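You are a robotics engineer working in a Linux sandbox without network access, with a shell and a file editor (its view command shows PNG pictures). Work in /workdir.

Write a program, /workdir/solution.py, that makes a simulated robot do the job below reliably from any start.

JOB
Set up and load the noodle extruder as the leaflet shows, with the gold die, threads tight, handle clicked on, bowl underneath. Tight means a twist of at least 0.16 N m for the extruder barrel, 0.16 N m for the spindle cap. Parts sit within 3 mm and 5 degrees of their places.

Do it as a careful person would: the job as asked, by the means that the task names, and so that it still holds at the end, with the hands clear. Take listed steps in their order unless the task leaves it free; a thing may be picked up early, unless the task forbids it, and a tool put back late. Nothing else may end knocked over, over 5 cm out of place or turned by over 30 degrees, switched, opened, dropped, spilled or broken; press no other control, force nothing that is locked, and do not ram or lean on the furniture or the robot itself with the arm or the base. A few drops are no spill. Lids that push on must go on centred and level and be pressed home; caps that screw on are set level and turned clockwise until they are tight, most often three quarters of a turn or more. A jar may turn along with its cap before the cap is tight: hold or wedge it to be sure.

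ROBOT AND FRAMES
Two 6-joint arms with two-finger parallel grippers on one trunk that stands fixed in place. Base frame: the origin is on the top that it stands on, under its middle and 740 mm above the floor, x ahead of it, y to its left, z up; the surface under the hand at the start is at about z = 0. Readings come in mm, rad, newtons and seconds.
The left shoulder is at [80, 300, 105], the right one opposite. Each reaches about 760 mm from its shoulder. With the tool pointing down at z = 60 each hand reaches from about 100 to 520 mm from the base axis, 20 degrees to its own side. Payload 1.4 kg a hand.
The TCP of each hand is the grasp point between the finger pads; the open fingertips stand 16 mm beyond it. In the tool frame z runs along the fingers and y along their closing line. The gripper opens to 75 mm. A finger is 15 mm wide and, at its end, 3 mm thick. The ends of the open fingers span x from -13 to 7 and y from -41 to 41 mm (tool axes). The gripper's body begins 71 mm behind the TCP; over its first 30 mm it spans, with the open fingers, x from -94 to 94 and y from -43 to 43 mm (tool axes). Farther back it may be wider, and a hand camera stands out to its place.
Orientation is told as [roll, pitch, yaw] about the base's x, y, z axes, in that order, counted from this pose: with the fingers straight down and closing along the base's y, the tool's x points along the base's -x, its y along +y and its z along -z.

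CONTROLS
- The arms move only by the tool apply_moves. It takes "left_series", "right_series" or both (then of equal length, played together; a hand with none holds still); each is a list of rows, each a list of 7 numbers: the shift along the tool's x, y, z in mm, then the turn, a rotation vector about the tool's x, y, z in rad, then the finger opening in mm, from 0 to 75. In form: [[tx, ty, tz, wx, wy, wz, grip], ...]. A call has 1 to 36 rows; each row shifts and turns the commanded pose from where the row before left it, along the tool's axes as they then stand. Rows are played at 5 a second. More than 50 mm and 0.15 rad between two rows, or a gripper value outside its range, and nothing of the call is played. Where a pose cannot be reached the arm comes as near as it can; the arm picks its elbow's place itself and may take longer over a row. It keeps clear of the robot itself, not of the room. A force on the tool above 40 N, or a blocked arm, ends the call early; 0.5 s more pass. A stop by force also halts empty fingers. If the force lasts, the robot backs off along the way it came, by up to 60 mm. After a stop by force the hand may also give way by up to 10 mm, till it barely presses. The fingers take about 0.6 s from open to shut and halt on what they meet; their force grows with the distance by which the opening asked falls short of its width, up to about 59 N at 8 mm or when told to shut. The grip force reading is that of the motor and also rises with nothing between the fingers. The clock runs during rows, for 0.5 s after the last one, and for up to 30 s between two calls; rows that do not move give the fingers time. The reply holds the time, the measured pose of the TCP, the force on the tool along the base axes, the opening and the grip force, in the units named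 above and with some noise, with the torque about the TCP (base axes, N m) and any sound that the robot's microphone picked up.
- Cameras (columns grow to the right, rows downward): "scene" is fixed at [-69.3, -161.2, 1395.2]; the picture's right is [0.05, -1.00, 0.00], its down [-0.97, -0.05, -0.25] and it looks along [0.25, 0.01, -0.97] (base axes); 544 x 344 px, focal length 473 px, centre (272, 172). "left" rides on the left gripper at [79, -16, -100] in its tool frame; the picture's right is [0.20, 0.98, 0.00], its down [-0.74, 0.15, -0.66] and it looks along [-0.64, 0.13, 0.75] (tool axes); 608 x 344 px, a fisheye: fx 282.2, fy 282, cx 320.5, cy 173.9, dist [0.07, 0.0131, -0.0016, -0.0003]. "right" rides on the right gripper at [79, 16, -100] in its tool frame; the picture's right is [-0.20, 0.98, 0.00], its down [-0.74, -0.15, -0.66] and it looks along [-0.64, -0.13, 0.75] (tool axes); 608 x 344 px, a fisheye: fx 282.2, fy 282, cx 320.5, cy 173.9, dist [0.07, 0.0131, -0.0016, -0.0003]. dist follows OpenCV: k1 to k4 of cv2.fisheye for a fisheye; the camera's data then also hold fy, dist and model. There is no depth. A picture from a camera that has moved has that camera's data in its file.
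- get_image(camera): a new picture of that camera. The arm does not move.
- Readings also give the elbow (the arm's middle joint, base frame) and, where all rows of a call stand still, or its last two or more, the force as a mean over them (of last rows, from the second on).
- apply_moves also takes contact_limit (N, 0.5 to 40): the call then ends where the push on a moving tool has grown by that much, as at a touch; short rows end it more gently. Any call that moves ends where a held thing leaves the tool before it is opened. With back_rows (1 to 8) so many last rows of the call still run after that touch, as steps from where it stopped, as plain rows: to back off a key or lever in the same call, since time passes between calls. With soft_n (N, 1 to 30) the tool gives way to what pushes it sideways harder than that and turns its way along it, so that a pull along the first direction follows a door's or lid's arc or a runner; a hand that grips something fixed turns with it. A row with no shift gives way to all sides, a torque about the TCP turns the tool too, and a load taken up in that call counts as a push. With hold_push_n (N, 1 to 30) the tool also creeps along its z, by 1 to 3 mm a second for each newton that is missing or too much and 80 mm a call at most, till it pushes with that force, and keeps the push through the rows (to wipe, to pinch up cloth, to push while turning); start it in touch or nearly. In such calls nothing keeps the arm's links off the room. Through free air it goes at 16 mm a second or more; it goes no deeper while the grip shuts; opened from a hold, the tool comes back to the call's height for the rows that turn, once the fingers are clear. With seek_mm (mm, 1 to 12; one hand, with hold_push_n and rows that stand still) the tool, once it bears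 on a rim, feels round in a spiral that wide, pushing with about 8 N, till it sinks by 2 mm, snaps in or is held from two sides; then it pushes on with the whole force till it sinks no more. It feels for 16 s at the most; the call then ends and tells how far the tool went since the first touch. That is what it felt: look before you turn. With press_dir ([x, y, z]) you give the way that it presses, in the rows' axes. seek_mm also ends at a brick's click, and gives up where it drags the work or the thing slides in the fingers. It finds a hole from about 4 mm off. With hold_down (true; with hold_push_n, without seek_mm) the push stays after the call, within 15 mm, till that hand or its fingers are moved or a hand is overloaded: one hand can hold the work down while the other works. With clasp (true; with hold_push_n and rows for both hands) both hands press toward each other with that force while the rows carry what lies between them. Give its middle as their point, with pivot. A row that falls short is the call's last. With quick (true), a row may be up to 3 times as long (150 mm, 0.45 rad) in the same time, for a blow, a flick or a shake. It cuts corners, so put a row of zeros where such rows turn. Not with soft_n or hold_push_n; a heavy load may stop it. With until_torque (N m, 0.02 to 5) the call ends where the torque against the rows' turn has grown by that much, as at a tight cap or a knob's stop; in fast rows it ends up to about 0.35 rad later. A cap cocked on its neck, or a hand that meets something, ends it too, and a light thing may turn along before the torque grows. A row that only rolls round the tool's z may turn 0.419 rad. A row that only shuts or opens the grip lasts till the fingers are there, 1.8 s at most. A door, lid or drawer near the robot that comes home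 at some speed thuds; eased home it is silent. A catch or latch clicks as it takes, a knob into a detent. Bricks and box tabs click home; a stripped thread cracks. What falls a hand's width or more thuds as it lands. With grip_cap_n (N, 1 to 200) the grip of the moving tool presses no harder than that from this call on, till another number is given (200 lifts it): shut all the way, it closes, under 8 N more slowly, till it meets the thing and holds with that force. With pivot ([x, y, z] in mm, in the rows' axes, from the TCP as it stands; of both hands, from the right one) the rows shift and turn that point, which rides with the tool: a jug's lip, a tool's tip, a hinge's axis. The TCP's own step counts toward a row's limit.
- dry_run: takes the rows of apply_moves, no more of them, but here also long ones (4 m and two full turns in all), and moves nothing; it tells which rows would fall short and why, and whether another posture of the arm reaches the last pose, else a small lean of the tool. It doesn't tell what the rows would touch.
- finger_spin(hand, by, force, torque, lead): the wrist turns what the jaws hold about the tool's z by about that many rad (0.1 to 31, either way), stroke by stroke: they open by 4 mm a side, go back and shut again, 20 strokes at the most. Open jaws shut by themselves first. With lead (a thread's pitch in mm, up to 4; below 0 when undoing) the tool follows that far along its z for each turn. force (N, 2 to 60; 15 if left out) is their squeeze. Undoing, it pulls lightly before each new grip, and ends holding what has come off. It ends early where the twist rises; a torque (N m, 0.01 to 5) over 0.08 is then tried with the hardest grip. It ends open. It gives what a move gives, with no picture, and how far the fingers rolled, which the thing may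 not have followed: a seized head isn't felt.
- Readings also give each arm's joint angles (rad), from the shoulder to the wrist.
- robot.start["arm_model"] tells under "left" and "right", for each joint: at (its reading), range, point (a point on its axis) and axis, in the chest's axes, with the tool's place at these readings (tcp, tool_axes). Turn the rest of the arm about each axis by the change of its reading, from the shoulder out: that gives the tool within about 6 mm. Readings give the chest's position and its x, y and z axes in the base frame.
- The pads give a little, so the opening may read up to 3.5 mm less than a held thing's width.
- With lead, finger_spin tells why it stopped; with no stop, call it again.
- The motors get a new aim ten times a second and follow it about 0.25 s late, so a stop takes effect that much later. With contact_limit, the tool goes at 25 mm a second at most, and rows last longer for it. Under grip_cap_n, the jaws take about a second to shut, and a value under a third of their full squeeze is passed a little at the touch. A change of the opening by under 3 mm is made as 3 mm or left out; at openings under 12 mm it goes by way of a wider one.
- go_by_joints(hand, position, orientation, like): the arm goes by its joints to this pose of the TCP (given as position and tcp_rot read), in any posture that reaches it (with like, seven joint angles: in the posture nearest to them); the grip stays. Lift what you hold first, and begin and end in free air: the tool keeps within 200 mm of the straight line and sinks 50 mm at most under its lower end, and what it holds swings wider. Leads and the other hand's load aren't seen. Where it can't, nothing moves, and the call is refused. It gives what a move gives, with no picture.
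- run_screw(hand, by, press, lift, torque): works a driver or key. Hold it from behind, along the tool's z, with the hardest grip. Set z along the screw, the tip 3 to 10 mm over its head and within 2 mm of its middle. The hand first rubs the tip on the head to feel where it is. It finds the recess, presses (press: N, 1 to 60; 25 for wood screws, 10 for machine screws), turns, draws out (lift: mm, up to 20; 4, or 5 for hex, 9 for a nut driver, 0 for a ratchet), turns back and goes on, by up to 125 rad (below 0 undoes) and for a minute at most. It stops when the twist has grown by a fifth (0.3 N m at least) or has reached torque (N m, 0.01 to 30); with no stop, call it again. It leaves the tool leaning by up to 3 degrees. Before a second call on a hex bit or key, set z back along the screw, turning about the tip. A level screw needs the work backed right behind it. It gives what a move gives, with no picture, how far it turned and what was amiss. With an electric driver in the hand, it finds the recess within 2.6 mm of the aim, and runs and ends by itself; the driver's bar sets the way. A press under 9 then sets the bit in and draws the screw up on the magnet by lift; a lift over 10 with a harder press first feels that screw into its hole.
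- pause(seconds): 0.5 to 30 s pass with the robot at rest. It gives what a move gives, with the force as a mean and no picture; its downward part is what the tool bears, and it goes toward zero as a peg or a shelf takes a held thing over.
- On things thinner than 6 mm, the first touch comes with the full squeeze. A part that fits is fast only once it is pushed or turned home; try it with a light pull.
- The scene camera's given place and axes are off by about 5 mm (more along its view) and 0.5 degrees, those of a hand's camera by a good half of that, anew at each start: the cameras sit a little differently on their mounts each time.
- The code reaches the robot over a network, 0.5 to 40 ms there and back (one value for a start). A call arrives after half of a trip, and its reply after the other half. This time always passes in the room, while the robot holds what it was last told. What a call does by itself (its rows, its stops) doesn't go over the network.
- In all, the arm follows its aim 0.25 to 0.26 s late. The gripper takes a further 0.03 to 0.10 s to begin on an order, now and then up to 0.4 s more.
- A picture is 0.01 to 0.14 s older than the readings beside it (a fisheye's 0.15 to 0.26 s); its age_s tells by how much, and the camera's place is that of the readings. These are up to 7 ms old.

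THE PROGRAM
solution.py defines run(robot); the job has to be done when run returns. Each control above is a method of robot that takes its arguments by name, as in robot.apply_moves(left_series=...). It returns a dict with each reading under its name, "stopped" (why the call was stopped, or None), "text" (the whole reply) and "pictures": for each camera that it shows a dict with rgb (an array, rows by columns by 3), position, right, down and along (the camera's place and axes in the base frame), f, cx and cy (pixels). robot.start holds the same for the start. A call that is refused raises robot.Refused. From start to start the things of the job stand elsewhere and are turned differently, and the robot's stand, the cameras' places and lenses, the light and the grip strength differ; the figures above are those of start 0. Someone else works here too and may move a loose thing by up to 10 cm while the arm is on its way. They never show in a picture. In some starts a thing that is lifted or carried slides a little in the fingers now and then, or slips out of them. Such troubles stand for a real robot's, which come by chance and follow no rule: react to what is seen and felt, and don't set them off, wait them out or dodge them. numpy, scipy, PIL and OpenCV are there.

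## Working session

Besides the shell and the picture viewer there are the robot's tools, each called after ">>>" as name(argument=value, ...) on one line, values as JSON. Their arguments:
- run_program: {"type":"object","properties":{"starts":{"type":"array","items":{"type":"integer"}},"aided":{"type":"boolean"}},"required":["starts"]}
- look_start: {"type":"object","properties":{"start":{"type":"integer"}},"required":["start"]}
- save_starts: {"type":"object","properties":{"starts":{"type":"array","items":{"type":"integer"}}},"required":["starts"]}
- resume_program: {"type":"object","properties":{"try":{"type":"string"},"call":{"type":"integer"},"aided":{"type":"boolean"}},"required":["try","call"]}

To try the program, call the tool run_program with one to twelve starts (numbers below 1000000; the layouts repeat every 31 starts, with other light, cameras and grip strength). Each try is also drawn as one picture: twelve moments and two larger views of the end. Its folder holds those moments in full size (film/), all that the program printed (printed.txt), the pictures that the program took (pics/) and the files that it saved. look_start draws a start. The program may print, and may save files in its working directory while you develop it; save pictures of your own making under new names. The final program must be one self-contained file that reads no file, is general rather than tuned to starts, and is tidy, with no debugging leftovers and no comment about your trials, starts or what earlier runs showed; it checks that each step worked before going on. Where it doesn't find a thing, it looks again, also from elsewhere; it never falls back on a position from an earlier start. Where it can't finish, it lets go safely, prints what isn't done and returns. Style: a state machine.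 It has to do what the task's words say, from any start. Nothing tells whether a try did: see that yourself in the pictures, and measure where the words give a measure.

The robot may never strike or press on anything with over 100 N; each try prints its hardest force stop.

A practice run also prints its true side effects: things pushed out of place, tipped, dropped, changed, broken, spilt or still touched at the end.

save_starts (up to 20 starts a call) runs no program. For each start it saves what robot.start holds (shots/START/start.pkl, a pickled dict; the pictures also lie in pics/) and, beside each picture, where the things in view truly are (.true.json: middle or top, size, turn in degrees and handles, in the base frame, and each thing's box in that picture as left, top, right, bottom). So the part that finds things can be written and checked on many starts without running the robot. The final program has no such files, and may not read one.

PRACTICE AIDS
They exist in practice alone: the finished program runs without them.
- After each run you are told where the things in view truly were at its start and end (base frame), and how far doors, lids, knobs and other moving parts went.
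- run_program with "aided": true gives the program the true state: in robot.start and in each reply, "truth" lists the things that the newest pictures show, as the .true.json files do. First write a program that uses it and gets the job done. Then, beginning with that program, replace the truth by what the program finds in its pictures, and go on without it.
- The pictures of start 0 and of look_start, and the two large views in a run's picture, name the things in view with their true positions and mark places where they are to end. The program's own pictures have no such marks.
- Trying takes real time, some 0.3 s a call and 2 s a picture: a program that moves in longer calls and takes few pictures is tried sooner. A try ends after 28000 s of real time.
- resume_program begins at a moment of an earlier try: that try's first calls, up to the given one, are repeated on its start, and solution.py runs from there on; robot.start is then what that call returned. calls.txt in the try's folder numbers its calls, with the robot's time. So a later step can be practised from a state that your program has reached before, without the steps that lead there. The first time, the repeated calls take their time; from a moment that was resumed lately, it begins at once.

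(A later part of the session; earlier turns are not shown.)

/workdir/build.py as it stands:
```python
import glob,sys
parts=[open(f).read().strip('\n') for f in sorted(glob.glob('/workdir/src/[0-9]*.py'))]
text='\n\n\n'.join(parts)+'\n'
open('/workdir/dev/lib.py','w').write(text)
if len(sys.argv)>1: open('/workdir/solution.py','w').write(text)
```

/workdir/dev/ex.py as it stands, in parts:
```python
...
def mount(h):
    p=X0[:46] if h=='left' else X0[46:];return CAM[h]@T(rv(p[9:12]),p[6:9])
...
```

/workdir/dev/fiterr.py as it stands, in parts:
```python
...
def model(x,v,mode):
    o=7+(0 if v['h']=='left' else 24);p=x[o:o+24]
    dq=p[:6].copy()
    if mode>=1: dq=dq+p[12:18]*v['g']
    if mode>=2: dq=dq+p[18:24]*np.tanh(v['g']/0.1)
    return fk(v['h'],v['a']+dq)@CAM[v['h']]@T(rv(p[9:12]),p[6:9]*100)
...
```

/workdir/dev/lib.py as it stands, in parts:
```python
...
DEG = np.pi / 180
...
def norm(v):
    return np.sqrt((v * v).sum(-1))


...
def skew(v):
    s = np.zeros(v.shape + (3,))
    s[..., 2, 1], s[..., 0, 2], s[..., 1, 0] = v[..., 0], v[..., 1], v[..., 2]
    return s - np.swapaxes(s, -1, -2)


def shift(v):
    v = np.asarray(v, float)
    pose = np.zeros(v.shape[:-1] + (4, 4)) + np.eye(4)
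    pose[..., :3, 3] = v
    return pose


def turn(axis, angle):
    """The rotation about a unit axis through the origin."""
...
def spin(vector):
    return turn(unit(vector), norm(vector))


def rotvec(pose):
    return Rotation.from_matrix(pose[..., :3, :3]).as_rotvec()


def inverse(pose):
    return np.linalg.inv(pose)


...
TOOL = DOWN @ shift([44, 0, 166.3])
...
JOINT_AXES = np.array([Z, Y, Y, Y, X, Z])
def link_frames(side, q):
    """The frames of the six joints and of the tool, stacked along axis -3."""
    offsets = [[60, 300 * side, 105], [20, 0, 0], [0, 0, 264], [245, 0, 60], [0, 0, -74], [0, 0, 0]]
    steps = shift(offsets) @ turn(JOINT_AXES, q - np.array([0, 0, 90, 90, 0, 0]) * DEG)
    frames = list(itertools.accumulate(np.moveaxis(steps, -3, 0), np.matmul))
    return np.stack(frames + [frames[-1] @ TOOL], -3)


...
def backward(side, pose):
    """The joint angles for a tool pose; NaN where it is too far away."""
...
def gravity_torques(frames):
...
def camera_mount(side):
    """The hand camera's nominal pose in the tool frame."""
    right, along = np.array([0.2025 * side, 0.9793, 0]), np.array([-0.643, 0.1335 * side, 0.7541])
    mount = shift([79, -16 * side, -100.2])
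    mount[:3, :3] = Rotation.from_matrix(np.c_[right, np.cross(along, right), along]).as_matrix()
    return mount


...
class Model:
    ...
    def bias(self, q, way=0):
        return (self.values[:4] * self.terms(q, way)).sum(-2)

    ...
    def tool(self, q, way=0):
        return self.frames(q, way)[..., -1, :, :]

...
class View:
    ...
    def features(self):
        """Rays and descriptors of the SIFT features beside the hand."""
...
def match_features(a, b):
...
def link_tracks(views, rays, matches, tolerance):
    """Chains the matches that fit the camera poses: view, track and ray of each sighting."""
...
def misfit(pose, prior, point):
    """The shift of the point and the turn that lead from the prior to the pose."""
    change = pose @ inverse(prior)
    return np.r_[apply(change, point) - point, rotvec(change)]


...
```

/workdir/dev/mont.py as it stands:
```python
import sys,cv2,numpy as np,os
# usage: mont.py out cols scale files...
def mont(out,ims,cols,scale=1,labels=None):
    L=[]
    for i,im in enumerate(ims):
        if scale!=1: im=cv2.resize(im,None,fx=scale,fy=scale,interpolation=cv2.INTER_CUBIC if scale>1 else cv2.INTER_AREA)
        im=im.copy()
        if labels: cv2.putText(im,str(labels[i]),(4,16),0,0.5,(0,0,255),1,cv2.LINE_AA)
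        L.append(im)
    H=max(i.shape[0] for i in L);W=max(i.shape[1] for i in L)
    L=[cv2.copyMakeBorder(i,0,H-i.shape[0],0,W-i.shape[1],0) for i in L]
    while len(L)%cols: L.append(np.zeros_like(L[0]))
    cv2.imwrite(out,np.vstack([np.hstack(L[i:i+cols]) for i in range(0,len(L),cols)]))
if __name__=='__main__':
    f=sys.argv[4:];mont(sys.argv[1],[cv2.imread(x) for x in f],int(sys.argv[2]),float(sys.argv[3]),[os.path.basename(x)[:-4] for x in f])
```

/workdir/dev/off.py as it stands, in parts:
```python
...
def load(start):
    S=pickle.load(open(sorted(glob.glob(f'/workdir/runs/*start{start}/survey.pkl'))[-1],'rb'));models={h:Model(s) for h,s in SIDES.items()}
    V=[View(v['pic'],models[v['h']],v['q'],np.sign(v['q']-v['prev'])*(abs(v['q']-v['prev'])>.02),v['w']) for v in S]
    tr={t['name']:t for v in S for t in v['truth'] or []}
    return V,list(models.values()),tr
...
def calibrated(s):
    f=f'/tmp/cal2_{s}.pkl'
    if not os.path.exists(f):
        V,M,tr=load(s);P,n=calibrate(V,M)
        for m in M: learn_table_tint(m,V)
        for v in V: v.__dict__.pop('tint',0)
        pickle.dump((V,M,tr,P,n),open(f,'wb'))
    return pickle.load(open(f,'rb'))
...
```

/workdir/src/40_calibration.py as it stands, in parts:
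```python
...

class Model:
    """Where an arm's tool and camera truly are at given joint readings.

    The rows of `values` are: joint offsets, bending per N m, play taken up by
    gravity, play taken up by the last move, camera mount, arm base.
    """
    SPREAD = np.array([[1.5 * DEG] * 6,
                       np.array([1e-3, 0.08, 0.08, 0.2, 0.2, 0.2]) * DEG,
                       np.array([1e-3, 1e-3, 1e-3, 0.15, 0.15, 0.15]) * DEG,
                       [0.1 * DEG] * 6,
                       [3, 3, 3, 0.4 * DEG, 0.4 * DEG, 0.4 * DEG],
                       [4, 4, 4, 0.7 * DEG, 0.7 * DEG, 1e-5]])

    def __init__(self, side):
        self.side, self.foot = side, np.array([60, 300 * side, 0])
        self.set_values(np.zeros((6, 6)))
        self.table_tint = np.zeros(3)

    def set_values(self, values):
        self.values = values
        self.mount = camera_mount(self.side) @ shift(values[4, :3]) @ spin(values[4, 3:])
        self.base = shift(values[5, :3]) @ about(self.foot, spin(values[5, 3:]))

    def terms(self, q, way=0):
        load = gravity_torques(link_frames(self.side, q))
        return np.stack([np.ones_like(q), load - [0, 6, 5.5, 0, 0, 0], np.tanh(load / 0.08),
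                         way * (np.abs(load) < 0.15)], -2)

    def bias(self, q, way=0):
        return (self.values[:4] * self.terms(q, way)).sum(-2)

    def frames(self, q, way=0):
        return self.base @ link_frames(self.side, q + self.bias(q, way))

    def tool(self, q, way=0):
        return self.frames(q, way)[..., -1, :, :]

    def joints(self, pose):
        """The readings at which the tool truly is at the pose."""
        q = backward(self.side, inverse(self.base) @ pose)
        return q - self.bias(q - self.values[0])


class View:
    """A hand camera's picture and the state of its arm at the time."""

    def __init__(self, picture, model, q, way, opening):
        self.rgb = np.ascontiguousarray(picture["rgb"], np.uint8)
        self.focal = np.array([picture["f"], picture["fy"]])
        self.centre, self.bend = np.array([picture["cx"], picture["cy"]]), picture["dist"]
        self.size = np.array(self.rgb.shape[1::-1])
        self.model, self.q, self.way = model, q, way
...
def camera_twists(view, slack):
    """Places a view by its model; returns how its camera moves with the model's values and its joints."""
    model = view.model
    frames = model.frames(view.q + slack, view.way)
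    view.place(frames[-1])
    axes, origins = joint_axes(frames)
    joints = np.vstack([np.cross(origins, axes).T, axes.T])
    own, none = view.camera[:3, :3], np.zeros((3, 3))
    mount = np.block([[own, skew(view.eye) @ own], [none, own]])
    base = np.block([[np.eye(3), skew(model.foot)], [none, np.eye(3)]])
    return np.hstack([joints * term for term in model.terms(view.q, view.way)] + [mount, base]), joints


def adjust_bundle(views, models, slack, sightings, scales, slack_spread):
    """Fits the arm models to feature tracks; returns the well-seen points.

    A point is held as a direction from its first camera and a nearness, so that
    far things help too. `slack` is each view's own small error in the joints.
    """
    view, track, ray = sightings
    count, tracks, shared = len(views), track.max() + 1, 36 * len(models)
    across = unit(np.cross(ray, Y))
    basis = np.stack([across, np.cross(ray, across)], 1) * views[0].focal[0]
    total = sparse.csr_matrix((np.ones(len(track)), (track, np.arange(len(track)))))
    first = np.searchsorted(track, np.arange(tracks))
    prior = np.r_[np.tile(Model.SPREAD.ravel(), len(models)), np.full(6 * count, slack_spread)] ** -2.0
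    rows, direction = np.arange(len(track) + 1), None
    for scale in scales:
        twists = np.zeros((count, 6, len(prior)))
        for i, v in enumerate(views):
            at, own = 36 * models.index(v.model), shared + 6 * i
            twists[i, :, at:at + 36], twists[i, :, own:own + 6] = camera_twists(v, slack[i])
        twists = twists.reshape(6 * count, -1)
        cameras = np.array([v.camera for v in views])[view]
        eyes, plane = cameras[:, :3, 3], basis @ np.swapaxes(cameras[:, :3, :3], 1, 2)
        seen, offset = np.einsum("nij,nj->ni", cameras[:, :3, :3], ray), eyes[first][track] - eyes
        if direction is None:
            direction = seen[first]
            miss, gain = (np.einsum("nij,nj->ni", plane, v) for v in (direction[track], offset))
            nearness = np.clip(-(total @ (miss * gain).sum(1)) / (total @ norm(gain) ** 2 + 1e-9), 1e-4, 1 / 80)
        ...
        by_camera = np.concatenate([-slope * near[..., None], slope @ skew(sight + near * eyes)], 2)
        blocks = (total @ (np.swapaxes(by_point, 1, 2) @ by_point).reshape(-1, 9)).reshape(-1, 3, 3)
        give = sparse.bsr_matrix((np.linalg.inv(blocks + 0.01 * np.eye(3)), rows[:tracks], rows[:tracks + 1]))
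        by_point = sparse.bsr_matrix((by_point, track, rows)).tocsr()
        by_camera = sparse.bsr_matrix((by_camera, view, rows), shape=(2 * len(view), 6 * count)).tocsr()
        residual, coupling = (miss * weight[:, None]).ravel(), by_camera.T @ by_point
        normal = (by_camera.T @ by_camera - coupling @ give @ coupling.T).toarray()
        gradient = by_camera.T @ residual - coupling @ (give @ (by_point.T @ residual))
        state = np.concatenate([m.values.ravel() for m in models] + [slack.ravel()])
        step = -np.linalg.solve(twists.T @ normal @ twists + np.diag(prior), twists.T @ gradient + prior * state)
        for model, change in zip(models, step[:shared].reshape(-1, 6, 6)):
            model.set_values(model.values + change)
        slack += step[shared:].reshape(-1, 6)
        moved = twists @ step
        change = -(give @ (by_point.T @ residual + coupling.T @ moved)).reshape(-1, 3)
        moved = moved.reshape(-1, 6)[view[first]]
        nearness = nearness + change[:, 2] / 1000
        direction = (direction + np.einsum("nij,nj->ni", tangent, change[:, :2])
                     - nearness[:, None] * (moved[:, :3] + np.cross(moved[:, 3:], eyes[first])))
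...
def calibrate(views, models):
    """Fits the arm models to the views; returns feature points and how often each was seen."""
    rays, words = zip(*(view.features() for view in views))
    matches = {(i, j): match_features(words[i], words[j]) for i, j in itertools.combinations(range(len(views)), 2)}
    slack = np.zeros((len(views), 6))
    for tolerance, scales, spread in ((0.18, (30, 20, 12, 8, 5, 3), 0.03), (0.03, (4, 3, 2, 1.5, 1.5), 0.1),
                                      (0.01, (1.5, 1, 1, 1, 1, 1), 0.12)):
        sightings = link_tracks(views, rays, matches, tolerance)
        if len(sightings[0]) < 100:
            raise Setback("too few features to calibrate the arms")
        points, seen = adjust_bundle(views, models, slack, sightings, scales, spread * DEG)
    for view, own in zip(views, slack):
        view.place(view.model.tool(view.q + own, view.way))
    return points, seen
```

View /workdir/view/a.png

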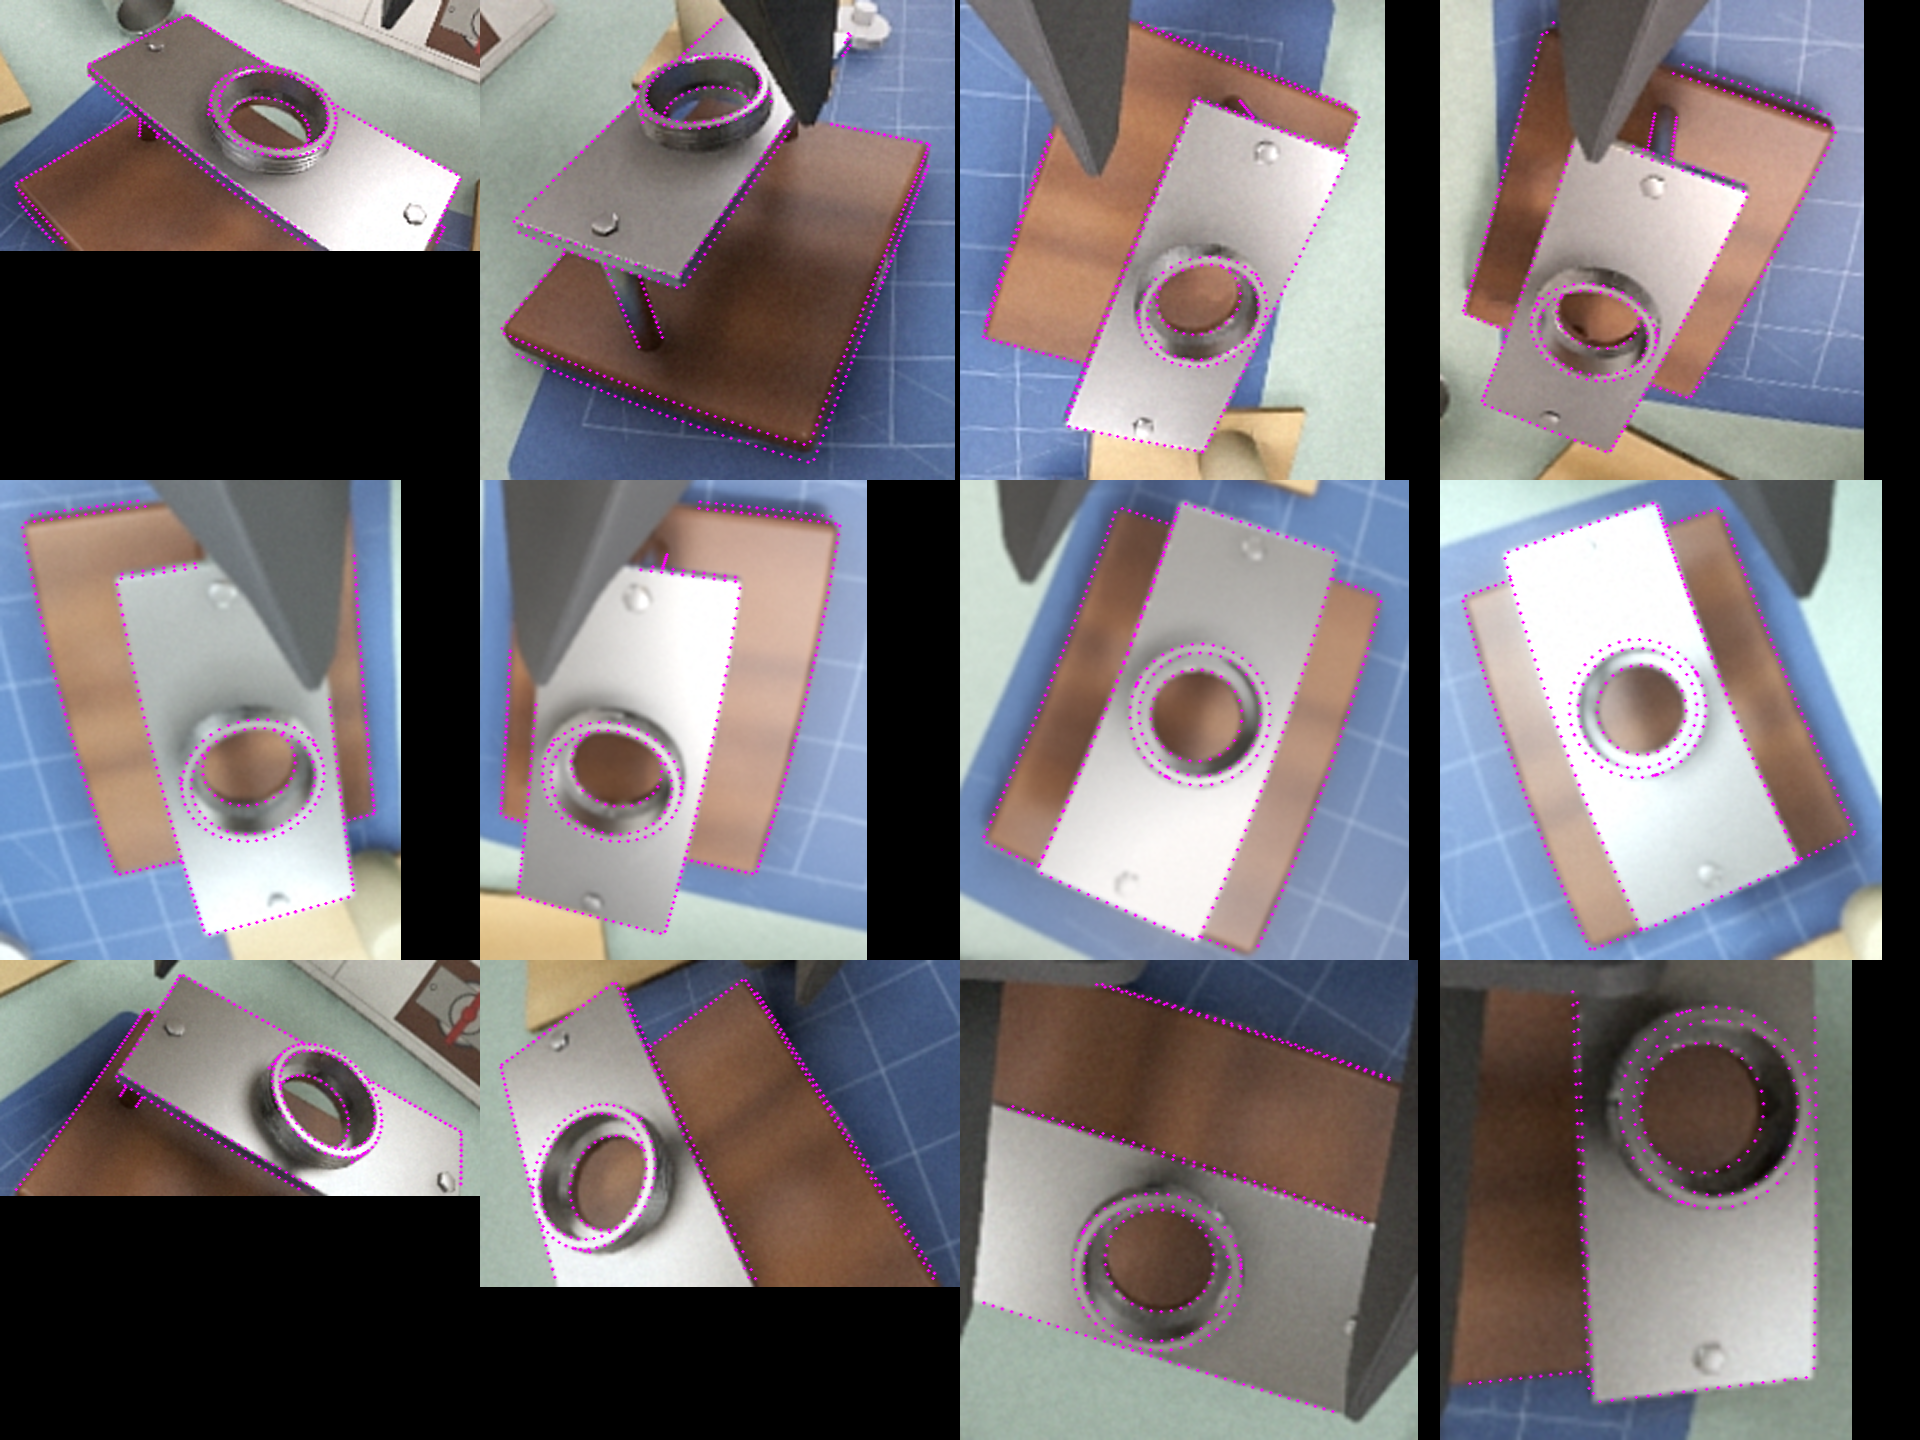

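```bash
cd /workdir; cat > dev/t8.py <<'E'
from off import *
for s in range(37,43):
    V,M,tr,P,n=calibrated(s);print(s,len(P),(n>2).sum())
    for m in M:
        v=m.values;sl=np.array([misfit(w.tool,m.tool(w.q,w.way),w.tool[:3,3]) for w in V if w.model is m])
        print('  ',np.degrees(v[0]).round(1),'|',np.degrees(v[1,1:]),np.degrees(v[2,3:]),np.degrees(v[3]),'|',v[4,:3].round(1),np.degrees(v[4,3:]).round(1),v[5,:3].round(1),np.degrees(v[5,3:5]).round(1),'sl %.1f'%norm(sl[:,:3]).mean())
E
python3 dev/t8.py; python3 - <<'E'
import pickle
for s in (0,5,9):
    S=pickle.load(open(f'/workdir/shots/{s}/start.pkl','rb'));print(S['chest position'],S['chest axes'])
    for h in('left','right'):
        print([ (j['point'],j['axis']) for j in S['arm_model'][h]['joints']][:2] if 'joints' in S['arm_model'][h] else str(S['arm_model'][h])[:300])
E
```

```text
37 848 403
   [-0.1  1.  -0.3  1.5  0.1 -2.5] | [0.05 0.02 0.2  0.35 0.  ] [0.15 0.22 0.02] [-0.16  0.    0.    0.   -0.08 -0.09] | [-0.9 -0.9 -3.4] [ 0.1 -0.4 -0.1] [-0.6  2.4  0.1] [ 0.  -0.2] sl 0.5
   [-0.8  0.6  0.4  1.5  2.5 -3.9] | [0.01 0.04 0.11 0.06 0.01] [0.25 0.17 0.05] [-0.11  0.    0.    0.   -0.04 -0.07] | [ 1.1 -0.7 -3.9] [-0.4  0.   0.3] [ 0.6 -2.3 -0.1] [-0.1  0.2] sl 0.5
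38 847 429
   [ 3.   0.1  0.3  3.5 -1.8 -0.9] | [0.04 0.01 0.19 0.13 0.02] [0.13 0.21 0.05] [-0.11  0.    0.    0.   -0.02 -0.05] | [-0.6 -1.  -2.7] [-0.  -0.3 -0.1] [ 4.   2.6 -0.9] [0.3 0.3] sl 0.6
   [ 2.9  0.6 -0.2 -5.2  0.3  0.8] | [ 0.04  0.06  0.12  0.09 -0.  ] [-0.15  0.31 -0.08] [ 0.08  0.    0.    0.    0.31 -0.04] | [ 1.5 -1.2  3.7] [-0.1 -0.1 -0.2] [-4.  -2.6  0.9] [-0.  -0.3] sl 1.6
39 838 403
   [-0.6  0.4  0.3  0.9 -0.7 -1.2] | [ 0.05 -0.01  0.32  0.28  0.  ] [0.12 0.21 0.02] [-0.11  0.    0.    0.   -0.03 -0.03] | [ 1.8 -3.2  1.9] [-0.5  0.1  0.1] [-0.8 -0.2 -0.2] [-0.1 -0.1] sl 0.5
   [-0.6  0.4  0.5  3.4 -0.3 -1.2] | [0.03 0.12 0.13 0.19 0.01] [0.07 0.18 0.01] [-0.18  0.    0.    0.   -0.03 -0.02] | [ 2.  -1.6 -0.2] [-0.1  0.   0. ] [1.  0.2 0.2] [0.2 0.1] sl 0.6
40 968 501
   [-0.3  0.5  0.2  1.6  0.6 -0.8] | [0.04 0.06 0.17 0.28 0.  ] [0.13 0.16 0.02] [-0.08  0.    0.    0.   -0.06 -0.03] | [-1.8  3.   4.6] [0.  0.  0.2] [-0.4 -0.9 -0.2] [-0.1  0.2] sl 0.5
   [-0.3  0.9  0.5  1.2  0.7  2.4] | [ 0.04  0.05  0.15  0.14 -0.  ] [ 0.17  0.2  -0.04] [-0.1   0.    0.   -0.   -0.06 -0.06] | [-1.7  1.   3.3] [-0.  -0.  -0.1] [0.4 0.9 0.2] [ 0.1 -0.2] sl 0.4
41 810 371
   [-0.9  0.8  0.2 -1.   3.1 -0.3] | [ 0.05 -0.03  0.25  0.27 -0.  ] [ 0.13  0.16 -0.02] [-0.09  0.    0.    0.   -0.06 -0.06] | [ 3.5  0.6 -4.2] [ 0.1  0.1 -0.1] [-0.3 -1.8  0.7] [-0.3  0.1] sl 0.6
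   [ 0.3  0.7  0.3 -0.5 -1.3 -3.2] | [ 0.03  0.09  0.13  0.25 -0.01] [ 0.1   0.13 -0.03] [-0.14  0.    0.    0.   -0.07 -0.09] | [0.6 1.2 5.9] [-0.2  0.   0.3] [ 0.4  1.7 -0.7] [ 0.1 -0.1] sl 0.7
42 908 490
   [-0.5  0.8  0.1 -4.4  1.   6.5] | [0.05 0.03 0.26 0.18 0.  ] [-0.2   0.17  0.02] [-0.03  0.    0.    0.    0.19 -0.08] | [-1.6  1.7 -3.2] [-0.2  0.1 -0.4] [-0.6  0.5 -0.8] [ 0.1 -0.5] sl 1.4
   [-0.4  0.   0.5 -3.7 -0.  -0.1] | [0.04 0.1  0.12 0.2  0.  ] [0.17 0.22 0.01] [-0.09  0.    0.    0.   -0.05 -0.09] | [ 3.3 -1.4  1.9] [-0.1  0.1 -0.1] [ 0.6 -0.5  0.8] [0.2 0.5] sl 0.7
[-0.1, -0.2, 105.0] [[1.0, 0.0, 0.0], [0.0, 1.0, 0.0], [0.0, 0.0, 1.0]]
{'at': [0.00698, 0.43965, 0.0, 1.32296, 1.39207, 1.56539, 0.00611], 'range': [[-2.58309, 3.01942], [-1.53589, 2.05949], [0.0, 0.0], [0.03491, 3.05433], [-1.53589, 1.53589], [0.03491, 3.10669], [-2.05949, 2.05949]], 'point': [[60.0, 300.0, -40.9], [80.0, 299.8, 0.0], [80.0, 299.8, 0.0], [192.4, 299.1
{'at': [0.00716, 0.45274, 0.0, 1.28561, 1.43134, 1.56661, 0.00436], 'range': [[-2.58309, 3.01942], [-1.53589, 2.05949], [0.0, 0.0], [0.03491, 3.05433], [-1.53589, 1.53589], [0.03491, 3.10669], [-2.05949, 2.05949]], 'point': [[60.0, -300.0, -40.9], [80.0, -299.8, 0.0], [80.0, -299.8, 0.0], [195.5, -2
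[0.1, -0.0, 105.0] [[1.0, 0.0, 0.0], [0.0, 1.0, 0.0], [0.0, 0.0, 1.0]]
{'at': [0.00733, 0.43895, 0.0, 1.35193, 1.36188, 1.56626, 0.00698], 'range': [[-2.58309, 3.01942], [-1.53589, 2.05949], [0.0, 0.0], [0.03491, 3.05433], [-1.53589, 1.53589], [0.03491, 3.10669], [-2.05949, 2.05949]], 'point': [[60.0, 300.0, -40.9], [80.0, 299.8, 0.0], [80.0, 299.8, 0.0], [192.2, 299.0
{'at': [0.00716, 0.43337, 0.0, 1.28352, 1.42384, 1.56521, 0.00733], 'range': [[-2.58309, 3.01942], [-1.53589, 2.05949], [0.0, 0.0], [0.03491, 3.05433], [-1.53589, 1.53589], [0.03491, 3.10669], [-2.05949, 2.05949]], 'point': [[60.0, -300.0, -40.9], [80.0, -299.8, 0.0], [80.0, -299.8, 0.0], [190.9, -2
[-0.0, -0.2, 105.0] [[1.0, 0.0, 0.0], [0.0, 1.0, 0.0], [0.0, 0.0, 1.0]]
{'at': [0.00646, 0.43808, 0.0, 1.32261, 1.39155, 1.56696, 0.00646], 'range': [[-2.58309, 3.01942], [-1.53589, 2.05949], [0.0, 0.0], [0.03491, 3.05433], [-1.53589, 1.53589], [0.03491, 3.10669], [-2.05949, 2.05949]], 'point': [[60.0, 300.0, -40.9], [80.0, 299.8, 0.0], [80.0, 299.8, 0.0], [192.0, 299.1
{'at': [0.00681, 0.45117, 0.0, 1.28683, 1.42855, 1.56626, 0.00785], 'range': [[-2.58309, 3.01942], [-1.53589, 2.05949], [0.0, 0.0], [0.03491, 3.05433], [-1.53589, 1.53589], [0.03491, 3.10669], [-2.05949, 2.05949]], 'point': [[60.0, -300.0, -40.9], [80.0, -299.8, 0.0], [80.0, -299.8, 0.0], [195.1, -2
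```

```bash
cd /workdir; cat > dev/t8.py <<'E'
from off import *
for s,k in ((38,1),(42,0)):
    V,M,tr,P,n=calibrated(s);m=M[k]
    for i,w in enumerate(V):
        if w.model is m: print(s,i,np.degrees(w.q).round(),np.degrees(backward(m.side,inverse(m.base)@w.tool)-w.q-m.bias(w.q,w.way)).round(2),gravity_torques(link_frames(m.side,w.q)).round(2)[3:],w.way)
E
python3 dev/t8.py; cat runs/028_start38/out.txt runs/028_start42/out.txt
```

```text
38 18 [ 0. 26. 72. 83.  0. -0.] [-0.03  0.04 -0.17 -0.32 -0.13  0.08] [-0.14 -0.    0.  ] [0. 0. 0. 0. 0. 0.]
38 19 [  8.  -8. 118.  80. -44.  89.] [-0.2  -0.15 -0.07 -0.15  0.03 -0.12] [-0.24  0.49  0.02] [ 1. -1.  1. -1. -1.  1.]
38 20 [  4. -34. 128.  74. -48. 101.] [ 0.04 -0.05 -0.02 -0.05  0.11 -0.04] [ 0.29  0.51 -0.01] [-1. -1.  1. -1. -1.  1.]
38 21 [ 69. -16. 133.  74. -60.  83.] [ 0.78  0.63  0.27  0.43 -0.52  0.81] [-0.25  0.56  0.01] [ 1.  1.  1. -0. -1. -1.]
38 22 [ 63. -35. 123.  73. -24.  51.] [ 0.4  -0.28 -0.03 -0.07  0.15  0.07] [ 0.43  0.3  -0.05] [-1. -1. -1. -1.  1. -1.]
38 23 [ 45. -19. 109.  82.  18.  57.] [ 0.05 -0.03 -0.17 -0.04  0.3  -0.05] [ 0.16 -0.09  0.01] [-1.  1. -1.  1.  1.  1.]
38 24 [ 83. -31. 117.  80. -16. -63.] [ 0.03 -0.1  -0.09 -0.09  0.43 -0.31] [0.33 0.07 0.01] [ 1. -1.  1. -1. -1. -1.]
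38 25 [-47. -17. 112.  81.   8.  -4.] [0.46 0.02 0.04 0.17 0.38 0.16] [ 0.03 -0.09  0.02] [-1.  1. -1. -0.  1.  1.]
38 26 [-12. -26. 116.  78.   2. -27.] [-0.08  0.12 -0.02 -0.2   0.02  0.06] [ 0.25 -0.07  0.01] [ 1. -1.  1. -1. -1. -1.]
38 27 [ 51.  -8. 131. -25. -15. -64.] [-0.15 -0.21  0.06  0.19 -0.11  0.04] [1.58 0.01 0.1 ] [ 1.  1.  1. -1. -1. -1.]
38 28 [  9. -21. 136.  18.  57. -99.] [-0.01 -0.05  0.14 -0.07 -0.04  0.08] [ 0.9  -0.39  0.07] [-1. -1.  1.  1.  1. -1.]
38 29 [ -8. -30. 134.  56.  58. -85.] [-0.05  0.1   0.1  -0.07 -0.35  0.14] [ 0.43 -0.53  0.05] [-1. -1. -1.  1.  0.  1.]
38 30 [-61. -33. 137.  65.  53. -90.] [-0.76  0.11  0.05  0.38  0.11 -0.98] [ 0.23 -0.53  0.02] [-1. -1.  1.  1. -1. -1.]
38 31 [ 35.  17.  60.  78.  19. -89.] [-0.21 -0.01  0.05  0.03 -0.04  0.04] [ 0.65 -0.27  0.05] [ 1.  1. -1.  1. -1.  0.]
38 32 [ 58.  -3.  95.  71. -21. -70.] [-0.13  0.02 -0.    0.03  0.03 -0.19] [0.41 0.11 0.02] [ 1. -1.  1. -1. -1.  1.]
38 33 [-44.  -6.  98.  79.  39.  43.] [-0.13  0.02  0.01  0.02 -0.25  0.02] [ 0.16 -0.31  0.04] [-1. -1.  1.  1.  1.  1.]
38 34 [-81. -28. 120.  78.  19.  69.] [-0.05 -0.1  -0.04 -0.03 -0.02  0.  ] [ 0.22 -0.1  -0.  ] [-1. -1.  1. -0. -1.  1.]
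38 35 [-34. -34. 116.  69.  14.  26.] [ 0.04 -0.07 -0.09 -0.19 -0.11  0.2 ] [ 0.69 -0.09 -0.  ] [ 1. -1. -1. -1. -1. -1.]
42 0 [-0. 25. 73. 82. -0.  0.] [ 0.02 -0.02 -0.11 -0.2   0.08  0.12] [-0.12  0.   -0.  ] [0. 0. 0. 0. 0. 0.]
42 1 [ -8.  -8. 118.  81.  44. -89.] [ 0.05 -0.05 -0.1  -0.15  0.01  0.13] [-0.25 -0.48 -0.02] [-1. -1.  1. -1.  1. -1.]
42 2 [  -4.  -34.  128.   75.   48. -101.] [ 0.1  -0.05 -0.04 -0.02 -0.01  0.07] [ 0.27 -0.51  0.01] [ 1. -1.  1. -1.  1. -1.]
42 3 [-69. -15. 133.  74.  60. -82.] [-0.61  0.61  0.17  0.33  0.29 -0.8 ] [-0.27 -0.56 -0.01] [-1.  1.  1. -0.  1.  1.]
42 4 [-63. -35. 122.  73.  24. -50.] [-0.08 -0.21 -0.05 -0.14 -0.04  0.09] [ 0.43 -0.31  0.06] [ 1. -1. -1. -1. -1.  1.]
42 5 [-45. -19. 109.  82. -18. -57.] [-0.02 -0.04 -0.08  0.02 -0.18  0.14] [ 0.17  0.1  -0.01] [ 1.  1. -1.  1. -1. -1.]
42 6 [-83. -31. 117.  81.  16.  63.] [-0.04 -0.16 -0.12 -0.19 -0.37  0.23] [ 0.32 -0.07 -0.01] [-1. -1.  1. -1.  1.  1.]
42 7 [ 47. -17. 111.  81.  -8.   3.] [-0.77  0.08  0.1   0.19 -0.44 -0.42] [ 0.03  0.09 -0.02] [ 1.  1. -1. -0. -1. -1.]
42 8 [ 13. -26. 116.  78.  -3.  26.] [ 0.11 -0.05 -0.08 -0.02  0.03  0.09] [ 0.23  0.08 -0.01] [-1. -1.  1. -1.  1.  1.]
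42 9 [-51.  -8. 131. -26.  15.  64.] [ 0.32 -0.29  0.05  0.26  0.08  0.06] [ 1.59 -0.01 -0.1 ] [-1.  1.  1. -1.  1.  1.]
42 10 [ -9. -21. 137.  17. -57.  99.] [ 0.02 -0.03 -0.02 -0.06  0.13 -0.05] [ 0.91  0.39 -0.07] [ 1. -1.  1.  1. -1.  1.]
42 11 [  7. -30. 134.  55. -57.  86.] [ 0.22 -0.05  0.08  0.09  0.28 -0.09] [ 0.45  0.52 -0.05] [ 1. -1. -1.  1. -0. -1.]
42 12 [ 62. -32. 137.  66. -53.  89.] [ 0.29  0.03  0.11  0.03 -0.08  0.33] [ 0.22  0.53 -0.02] [ 1. -1.  1.  1.  1.  1.]
42 13 [-35.  17.  60.  78. -19.  89.] [ 0.12  0.04  0.01 -0.11  0.09  0.03] [ 0.65  0.27 -0.05] [-1.  1. -1.  1.  1. -1.]
42 14 [-58.  -3.  95.  72.  21.  70.] [ 0.1   0.01  0.   -0.09 -0.01  0.21] [ 0.4  -0.11 -0.02] [-1. -1.  1. -1.  1. -1.]
42 15 [ 44.  -7.  99.  78. -39. -43.] [ 0.09  0.1  -0.03  0.11  0.23  0.04] [ 0.18  0.31 -0.04] [ 1. -1.  1.  1. -1. -1.]
42 16 [ 81. -28. 121.  78. -19. -69.] [ 0.11  0.02  0.08  0.07 -0.19 -0.09] [0.22 0.1  0.  ] [ 1. -1.  1. -0.  1. -1.]
42 17 [ 35. -34. 115.  69. -14. -26.] [-0.05  0.06  0.02 -0.11  0.11 -0.04] [0.69 0.09 0.  ] [-1. -1. -1. -1.  1.  1.]
```

```bash
cd /workdir; python3 - <<'E'
s=open('src/40_calibration.py').read()
a=s.index('class Model:');b=s.index('class View:')
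s=s[:a]+'''class Model:
    """Where an arm's tool and camera truly are at given joint readings.

    The rows of `values` are: joint offsets, bending per N m, play taken up by
    gravity, play taken up by the last move, and the error of the camera's mount.
    """
    USUAL = np.array([[0, 0.6, 0.3, 0, 0, 0], [0, 0.04, 0.05, 0.19, 0.2, 0], [0, 0, 0, 0.14, 0.19, 0],
                      [-0.11, 0, 0, 0, -0.05, -0.06], [0] * 6]) * DEG
    SPREAD = np.array([[0.6, 0.5, 0.4, 2.5, 2, 2.5], [1e-3, 0.02, 0.04, 0.07, 0.08, 0.05],
                       [1e-3, 1e-3, 1e-3, 0.05, 0.05, 0.03], [0.04, 1e-3, 1e-3, 0.03, 0.03, 0.03],
                       [2.5 / DEG, 2.5 / DEG, 3.5 / DEG, 0.3, 0.3, 0.3]]) * DEG

    def __init__(self, side):
        self.side, self.table_tint = side, np.zeros(3)
        self.set_values(self.USUAL)

    def set_values(self, values):
        self.values = values
        self.mount = camera_mount(self.side) @ shift(values[4, :3]) @ spin(values[4, 3:])

    def terms(self, q, way=0):
        load = gravity_torques(link_frames(self.side, q))
        return np.stack([np.ones_like(q), load - [0, 6, 5.5, 0, 0, 0], np.tanh(load / 0.08),
                         way * (np.abs(load) < 0.15)], -2)

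    def bias(self, q, way=0):
        return (self.values[:4] * self.terms(q, way)).sum(-2)

    def frames(self, q, way=0):
        return link_frames(self.side, q + self.bias(q, way))

    def tool(self, q, way=0):
        return self.frames(q, way)[..., -1, :, :]

    def joints(self, pose):
        """The readings at which the tool truly is at the pose."""
        q = backward(self.side, pose)
        return q - self.bias(q - self.values[0])


'''+s[b:]
s=s.replace('''    base = np.block([[np.eye(3), skew(model.foot)], [none, np.eye(3)]])
''','').replace('+ [mount, base]), joints','+ [mount]), joints')
s=s.replace('def adjust_bundle(views, models, slack, sightings, scales, slack_spread):','def adjust_bundle(views, models, slack, sightings, scales, freedom):')
s=s.replace('''small error in the joints.
''','''small error in the joints.
    With little `freedom`, only the joint offsets are fitted.
''')
s=s.replace('36 * len(models)','30 * len(models)').replace('36 * models.index','30 * models.index').replace('at:at + 36','at:at + 30').replace('step[:shared].reshape(-1, 6, 6)','step[:shared].reshape(-1, 5, 6)')
s=s.replace('''    prior = np.r_[np.tile(Model.SPREAD.ravel(), len(models)), np.full(6 * count, slack_spread)] ** -2.0
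''','''    spread = np.r_[Model.SPREAD[0], freedom * Model.SPREAD[1:].ravel()]
    prior = np.r_[np.tile(spread, len(models)), np.full(6 * count, 0.1 * DEG * freedom)] ** -2.0
''')
s=s.replace('[m.values.ravel() for m in models]','[(m.values - m.USUAL).ravel() for m in models]')
s=s.replace('''    for tolerance, scales, spread in ((0.18, (30, 20, 12, 8, 5, 3), 0.03), (0.03, (4, 3, 2, 1.5, 1.5), 0.1),
                                      (0.01, (1.5, 1, 1, 1, 1, 1), 0.12)):''','''    for tolerance, scales, freedom in ((0.2, (30, 20, 12, 8, 5, 3), 0.03), (0.06, (8, 5, 4, 3, 3), 0.1),
                                       (0.025, (3, 2, 2, 1.5, 1.5), 0.6), (0.01, (1.5, 1, 1, 1, 1), 1)):''')
s=s.replace('sightings, scales, spread * DEG)','sightings, scales, freedom)')
open('src/40_calibration.py','w').write(s)
E
python3 build.py; rm /tmp/cal2_*; cat > dev/t8.py <<'E'
from off import *
for s in sys.argv[1:]:
    V,M,tr,P,n=calibrated(s);print(s,len(P),(n>2).sum())
    for m in M:
        v=m.values;sl=np.array([misfit(w.tool,m.tool(w.q,w.way),w.tool[:3,3]) for w in V if w.model is m])
        print('  ',np.degrees(v[0]).round(1),'|',np.degrees(v[1,1:]),np.degrees(v[2,3:]),np.degrees(v[3])[[0,3,4,5]],'|',v[4,:3].round(1),np.degrees(v[4,3:]).round(1),'sl %.1f'%norm(sl[:,:3]).mean())
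E
python3 dev/t8.py 37 38 39 31 32 33 > /tmp/o1 & python3 dev/t8.py 40 41 42 34 35 36 > /tmp/o2; wait; cat /tmp/o1 /tmp/o2
```

```text
37 836 396
   [-0.2  0.6 -0.   1.5  0.1 -2.8] | [0.05 0.05 0.22 0.23 0.  ] [0.16 0.17 0.01] [-0.15  0.   -0.08 -0.09] | [-1.2 -0.1 -3.4] [ 0.1 -0.3 -0.2] sl 0.5
   [-1.   0.5  0.8  1.5  2.5 -4.1] | [0.03 0.06 0.2  0.21 0.  ] [0.18 0.23 0.  ] [-0.12  0.   -0.04 -0.06] | [ 0.5  0.  -3.5] [-0.3  0.1  0.2] sl 0.6
38 812 415
   [ 4.  -0.   0.9  3.2 -1.7 -1. ] | [0.06 0.05 0.22 0.25 0.  ] [0.14 0.25 0.01] [-0.12  0.   -0.05 -0.07] | [-0.7 -0.5 -1.9] [ 0.  -0.2 -0.1] sl 0.6
   [ 3.8  0.4 -0.3 -5.1  0.1  1. ] | [ 0.02  0.05  0.16  0.15 -0.  ] [-0.02  0.16 -0.01] [-0.03  0.    0.04 -0.11] | [1.9 0.  3.6] [-0.1 -0.1 -0.2] sl 1.4
39 834 400
   [-0.8  0.2  0.3  0.8 -0.7 -1.3] | [ 0.04  0.04  0.25  0.23 -0.  ] [ 0.15  0.18 -0.  ] [-0.12  0.   -0.05 -0.05] | [ 1.7 -3.   1.9] [-0.4  0.1  0.1] sl 0.5
   [-0.8  0.4  0.4  3.4 -0.2 -1.3] | [ 0.03  0.08  0.18  0.23 -0.  ] [ 0.12  0.19 -0.01] [-0.18  0.   -0.04 -0.04] | [ 1.7 -1.4 -0.2] [-0.  0. -0.] sl 0.6
31 631 306
   [ 1.4  0.1  0.9  1.5 -1.1 -0.8] | [0.04 0.07 0.19 0.16 0.  ] [0.16 0.12 0.  ] [-0.13 -0.01 -0.04 -0.07] | [-0.6  1.5  5.1] [-0.1 -0.1 -0.1] sl 0.5
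   [ 1.6  0.3 -0.2 -0.7 -1.2 -3.1] | [0.05 0.04 0.23 0.21 0.  ] [0.11 0.22 0.  ] [-0.09  0.   -0.07 -0.08] | [1.5 3.7 4.1] [-0.1 -0.1 -0. ] sl 0.6
32 563 225
   [-0.5 -0.   0.   0.2  0.4  2.1] | [ 0.06  0.03  0.22  0.27 -0.  ] [ 0.13  0.25 -0.01] [-0.13 -0.   -0.08 -0.05] | [ 2.  -0.2  0.1] [-0.   0.1 -0. ] sl 0.5
   [-0.8  0.4  0.2  1.2  1.7 -1.3] | [0.04 0.04 0.11 0.21 0.  ] [0.11 0.19 0.01] [-0.11 -0.   -0.04 -0.04] | [1.2 0.8 3.1] [-0.   0.1  0.1] sl 0.6
33 444 110
   [-1.6 -0.6 -1.1 -5.6 -2.   1.5] | [ 0.07 -0.04  0.05  0.23  0.  ] [0.14 0.16 0.01] [-0.18  0.02 -0.02 -0.19] | [ 1.9 -1.1  1.6] [-0.6  0.1  0. ] sl 1.8
   [-2.8  0.1 -0.6  0.   0.6  1.1] | [ 0.04  0.07  0.2   0.17 -0.  ] [ 0.12  0.17 -0.  ] [-0.15 -0.   -0.06 -0.05] | [ 1.8 -2.5 -1. ] [-0.5  0.2  0. ] sl 0.5
40 967 498
   [-0.3  0.6  0.3  1.5  0.5 -0.8] | [ 0.05  0.06  0.19  0.3  -0.  ] [ 0.14  0.25 -0.01] [-0.09  0.   -0.04 -0.04] | [-2.   2.8  4.8] [0.1 0.1 0.1] sl 0.7
   [-0.2  0.9  0.4  1.2  0.8  2.4] | [ 0.03  0.06  0.18  0.16 -0.  ] [ 0.17  0.13 -0.  ] [-0.12  0.   -0.06 -0.06] | [-1.5  0.9  3.1] [-0.  -0.1 -0. ] sl 0.5
41 807 367
   [-0.9  1.  -0.  -0.8  3.  -0.2] | [ 0.05  0.03  0.21  0.26 -0.  ] [ 0.14  0.2  -0.01] [-0.1   0.   -0.04 -0.05] | [ 3.4  0.3 -4.4] [ 0.1  0.  -0.1] sl 0.7
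   [ 0.4  0.8  0.3 -0.8 -1.3 -3.4] | [ 0.03  0.07  0.15  0.23 -0.  ] [ 0.14  0.15 -0.01] [-0.13  0.   -0.05 -0.07] | [0.2 0.7 6. ] [-0.2  0.2  0.2] sl 0.7
42 895 478
   [-0.9  0.5  0.3 -4.7  1.1  6.7] | [0.04 0.03 0.18 0.04 0.  ] [0.   0.05 0.01] [-0.06  0.   -0.03 -0.1 ] | [-0.7  1.9 -2.8] [-0.3 -0.2 -0.2] sl 1.1
   [-0.8  0.1  0.5 -3.5  0.  -0.2] | [ 0.05  0.08  0.22  0.32 -0.  ] [ 0.13  0.32 -0.02] [-0.1   0.   -0.05 -0.07] | [ 3.4 -1.1  2.2] [-0.1  0.  -0.1] sl 0.7
34 715 337
   [ 0.7  0.7  0.4 -0.7 -1.8  2. ] | [ 0.05  0.05  0.2   0.2  -0.  ] [ 0.15  0.16 -0.  ] [-0.09  0.   -0.05 -0.05] | [1.5 1.6 7.8] [-0.3  0.  -0.1] sl 0.6
   [ 0.4  0.7  0.1 -1.  -1.   0.5] | [ 0.06  0.04  0.26  0.22 -0.  ] [ 0.1   0.21 -0.  ] [-0.11  0.   -0.07 -0.06] | [1.3 1.  0.7] [ 0.1  0.  -0. ] sl 0.5
35 599 270
   [ 1.3  0.4  0.4 -0.1  0.7 -0.7] | [0.03 0.04 0.18 0.19 0.  ] [0.13 0.16 0.  ] [-0.14 -0.01 -0.03 -0.05] | [1.4 0.2 0.2] [-0.3 -0.1 -0.2] sl 0.5
   [ 1.8  0.2  0.3 -4.2 -0.7 -1.5] | [0.04 0.04 0.15 0.18 0.  ] [0.09 0.19 0.  ] [-0.11 -0.   -0.05 -0.08] | [ 1.  -0.4  2.7] [-0.  0.  0.] sl 0.7
36 632 218
   [-0.4  0.2  0.5  3.8  0.6  0.7] | [0.03 0.06 0.08 0.18 0.  ] [0.11 0.14 0.01] [-0.12 -0.   -0.04 -0.04] | [4.9 0.7 1.9] [-0.1 -0.  -0.3] sl 0.8
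   [-1.2  0.3 -0.3  5.7  1.2 -0.1] | [ 0.05  0.04  0.24  0.27 -0.01] [ 0.18  0.28 -0.02] [-0.23 -0.01 -0.08  0.  ] | [-0.2  0.8 -2.3] [-0.3  0.2  0.2] sl 1.1
```

```bash
cd /workdir; cat > dev/t9.py <<'E'
from off import *
from scipy.optimize import least_squares
def free(s):
    f=f'/tmp/free{s}.pkl'
    if os.path.exists(f): return pickle.load(open(f,'rb'))
    V,M,tr,P,n=calibrated(s)
    rays,words=zip(*(v.features() for v in V));matches={(i,j):match_features(words[i],words[j]) for i,j in itertools.combinations(range(len(V)),2)}
    slack=np.zeros((len(V),6))
    for tol,sc,fr in ((.04,(5,4,3,2),3),(.02,(3,2,2,1.5,1.5),6),(.008,(1,1,1,1,1),6)):
        S=link_tracks(V,rays,matches,tol);adjust_bundle(V,M,slack,S,sc,fr)
    cnt=np.bincount(S[0],minlength=len(V));o=[(v.model.side,v.q,v.way,v.camera,c) for v,c in zip(V,cnt)];pickle.dump(o,open(f,'wb'));return o
def chain(side,q,E):
    offsets=[[60,300*side,105],[20,0,0],[0,0,264],[245,0,60],[0,0,-74],[0,0,0]]
    st=shift(offsets)@shift(E[:6,:3])@spin(E[:6,3:])@turn(JOINT_AXES,q-np.array([0,0,90,90,0,0])*DEG);T=np.eye(4)
    for k in range(6): T=T@st[:,k]
    return T@TOOL@camera_mount(side)@shift(E[6,:3])@spin(E[6,3:])
for s,side in (('38',-1),('42',1),('33',1),('36',-1),('38',1)):
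    o=[x for x in free(s) if x[0]==side and x[4]>40];q=np.array([x[1] for x in o]);way=np.array([x[2] for x in o]);C=np.array([x[3] for x in o]);m=Model(side);b=m.bias(q,way)-m.values[0]
    def run(name,sd,sq):
        def res(x):
            E=x[:42].reshape(7,6)*sd;g=x[42:].reshape(3,6)*sq;T=chain(side,q+b+g[0]+g[1]*np.sin(q)+g[2]*np.cos(q),E)
            return np.r_[((T[:,:3,3]-C[:,:3,3])/.7).ravel(),(rotvec(T@inverse(C))/.003).ravel(),x]
        r=least_squares(res,np.zeros(60));e=r.fun[:len(q)*6].reshape(2,-1,3);print(s,side,name,len(q),'rms mm %.2f deg %.2f'%(e[0].std()*.7,e[1].std()*.003/DEG));return r.x[:42].reshape(7,6)*sd*[1,1,1,1/DEG,1/DEG,1/DEG],r.x[42:].reshape(3,6)*sq/DEG
    sd=np.zeros((7,6));sd[0]=[20,20,20,.05,.05,.05];sd[6]=[4,4,4,.005,.005,.005];sq=np.zeros((3,6));sq[0]=.1
    run('basic',sd,sq);sq2=sq.copy();sq2[1:]=.03;print(run('sin',sd,sq2)[1].round(1))
    sd[1:]=[5,5,5,.02,.02,.02];E,g=run('geom',sd,sq);print(E.round(1),g[0])
E
python3 dev/t9.py
```

```text
38 -1 basic 18 rms mm 1.79 deg 0.57
38 -1 sin 18 rms mm 1.78 deg 0.47
[[ 2.8 -2.1  1.8 -4.9 -0.3  1.1]
 [ 0.4 -0.2 -2.2  0.   0.1  0.4]
 [-0.1  2.6  0.3 -1.   0.8  0.2]]
38 -1 geom 18 rms mm 1.68 deg 0.53
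[[-1.  -0.2  0.3  0.  -0.2  0.7]
 [-0.5  0.3  0.   0.2  0.   0.1]
 [ 0.2  0.3 -2.2 -0.1 -0.  -0. ]
 [-1.1  0.3 -0.9 -0.1 -0.2 -0.2]
 [ 1.1  0.3  0.8  0.  -0.1  0.1]
 [ 1.1  0.3 -0.9  0.  -0.6  0. ]
 [ 1.9  0.9  2.1 -0.2 -0.  -0.3]] [ 2.82  0.46 -0.63 -4.1   0.25  0.99]
42 1 basic 17 rms mm 1.72 deg 0.49
42 1 sin 17 rms mm 1.66 deg 0.42
[[-0.6 -3.2  1.6 -4.6  1.6  6.3]
 [ 0.2 -0.1 -1.7  0.2  0.2  0.3]
 [ 0.   4.3  0.1 -0.4 -0.7  0.4]]
42 1 geom 17 rms mm 1.62 deg 0.46
[[ 1.2 -1.  -4.2 -0.2 -0.5 -0.2]
 [ 0.4 -0.4 -0.3 -0.4  0.  -0. ]
 [ 0.2 -0.4 -1.  -0.  -0.   0. ]
 [-2.2 -0.4 -1.1  0.1 -0.1  0.4]
 [ 0.9 -0.4  2.6  0.  -0.1 -0.2]
 [ 0.9  0.5  1.9  0.  -0.4  0.2]
 [-1.9  0.6 -1.9 -0.2 -0.1 -0.1]] [-0.74  1.01 -0.49 -3.66  1.16  6.21]
33 1 basic 8 rms mm 5.29 deg 1.87
33 1 sin 8 rms mm 4.76 deg 1.28
[[-7.4 -2.7 -3.1 -6.7  0.4  0.8]
 [-5.2  0.3  5.4 -0.6  0.3  0.8]
 [ 6.8  1.5 -0.6 -3.3 -2.6  3.9]]
33 1 geom 8 rms mm 4.96 deg 1.39
[[  4.3   0.2   8.9  -0.3  -0.8  -1.4]
 [ -8.2   2.8   0.6  -0.4   0.   -0.3]
 [  0.2   2.8 -11.4  -4.4  -0.    1.7]
 [ -1.2   3.6  -1.4   2.2  -0.3   5.6]
 [  0.4   3.7  -0.9   0.   -0.3  -0.1]
 [  0.4  -4.6   2.5   0.    1.    0. ]
 [  1.8   1.6  -1.9  -0.6  -0.1  -0.4]] [-5.57  0.49 -0.83 -7.25  0.06  0.26]
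36 -1 basic 12 rms mm 0.86 deg 0.29
36 -1 sin 12 rms mm 0.82 deg 0.24
[[-0.9 -0.3  0.3  4.6  1.  -0.1]
 [-0.3 -0.1 -0.2  0.5 -0.2 -0. ]
 [-0.1  0.4  0.2  1.   0.2  0.2]]
36 -1 geom 12 rms mm 0.73 deg 0.25
[[ 0.9  0.6  1.6  0.2  0.1 -0.3]
 [-0.5 -0.7  0.1 -0.6  0.  -0. ]
 [-0.  -0.7  0.2  0.1  0.   0.1]
 [-0.8 -0.7  0.5  0.8  0.2  0.2]
 [-0.1 -0.7 -1.6  0.   0.2  0.2]
 [-0.1 -0.3  1.5  0.   0.3 -0. ]
 [-0.1  0.  -2.  -0.4  0.2  0.2]] [-1.07  0.18  0.44  4.43  0.81 -0.12]
38 1 basic 17 rms mm 0.92 deg 0.14
38 1 sin 17 rms mm 0.87 deg 0.13
[[ 3.1 -0.7 -0.2  3.6 -1.7 -0.9]
 [ 0.   0.   0.6  0.1 -0.1  0. ]
 [-0.1  0.7  0.1  0.2 -0.   0. ]]
38 1 geom 17 rms mm 0.82 deg 0.12
[[-0.1  0.3 -1.5  0.2  0.3  0.7]
 [ 1.3 -0.5 -0.1 -0.3 -0.   0.1]
 [-0.  -0.5  0.2  0.2  0.   0.3]
 [-1.7 -0.5  0.2  0.1  0.1  0.1]
 [ 0.2 -0.5  0.6 -0.1  0.1 -0.3]
 [ 0.2 -0.9  0.9 -0.1  0.1 -0. ]
 [-0.3 -1.  -2.   0.  -0.3 -0.2]] [ 2.91 -0.    0.19  3.41 -1.53 -0.83]
```

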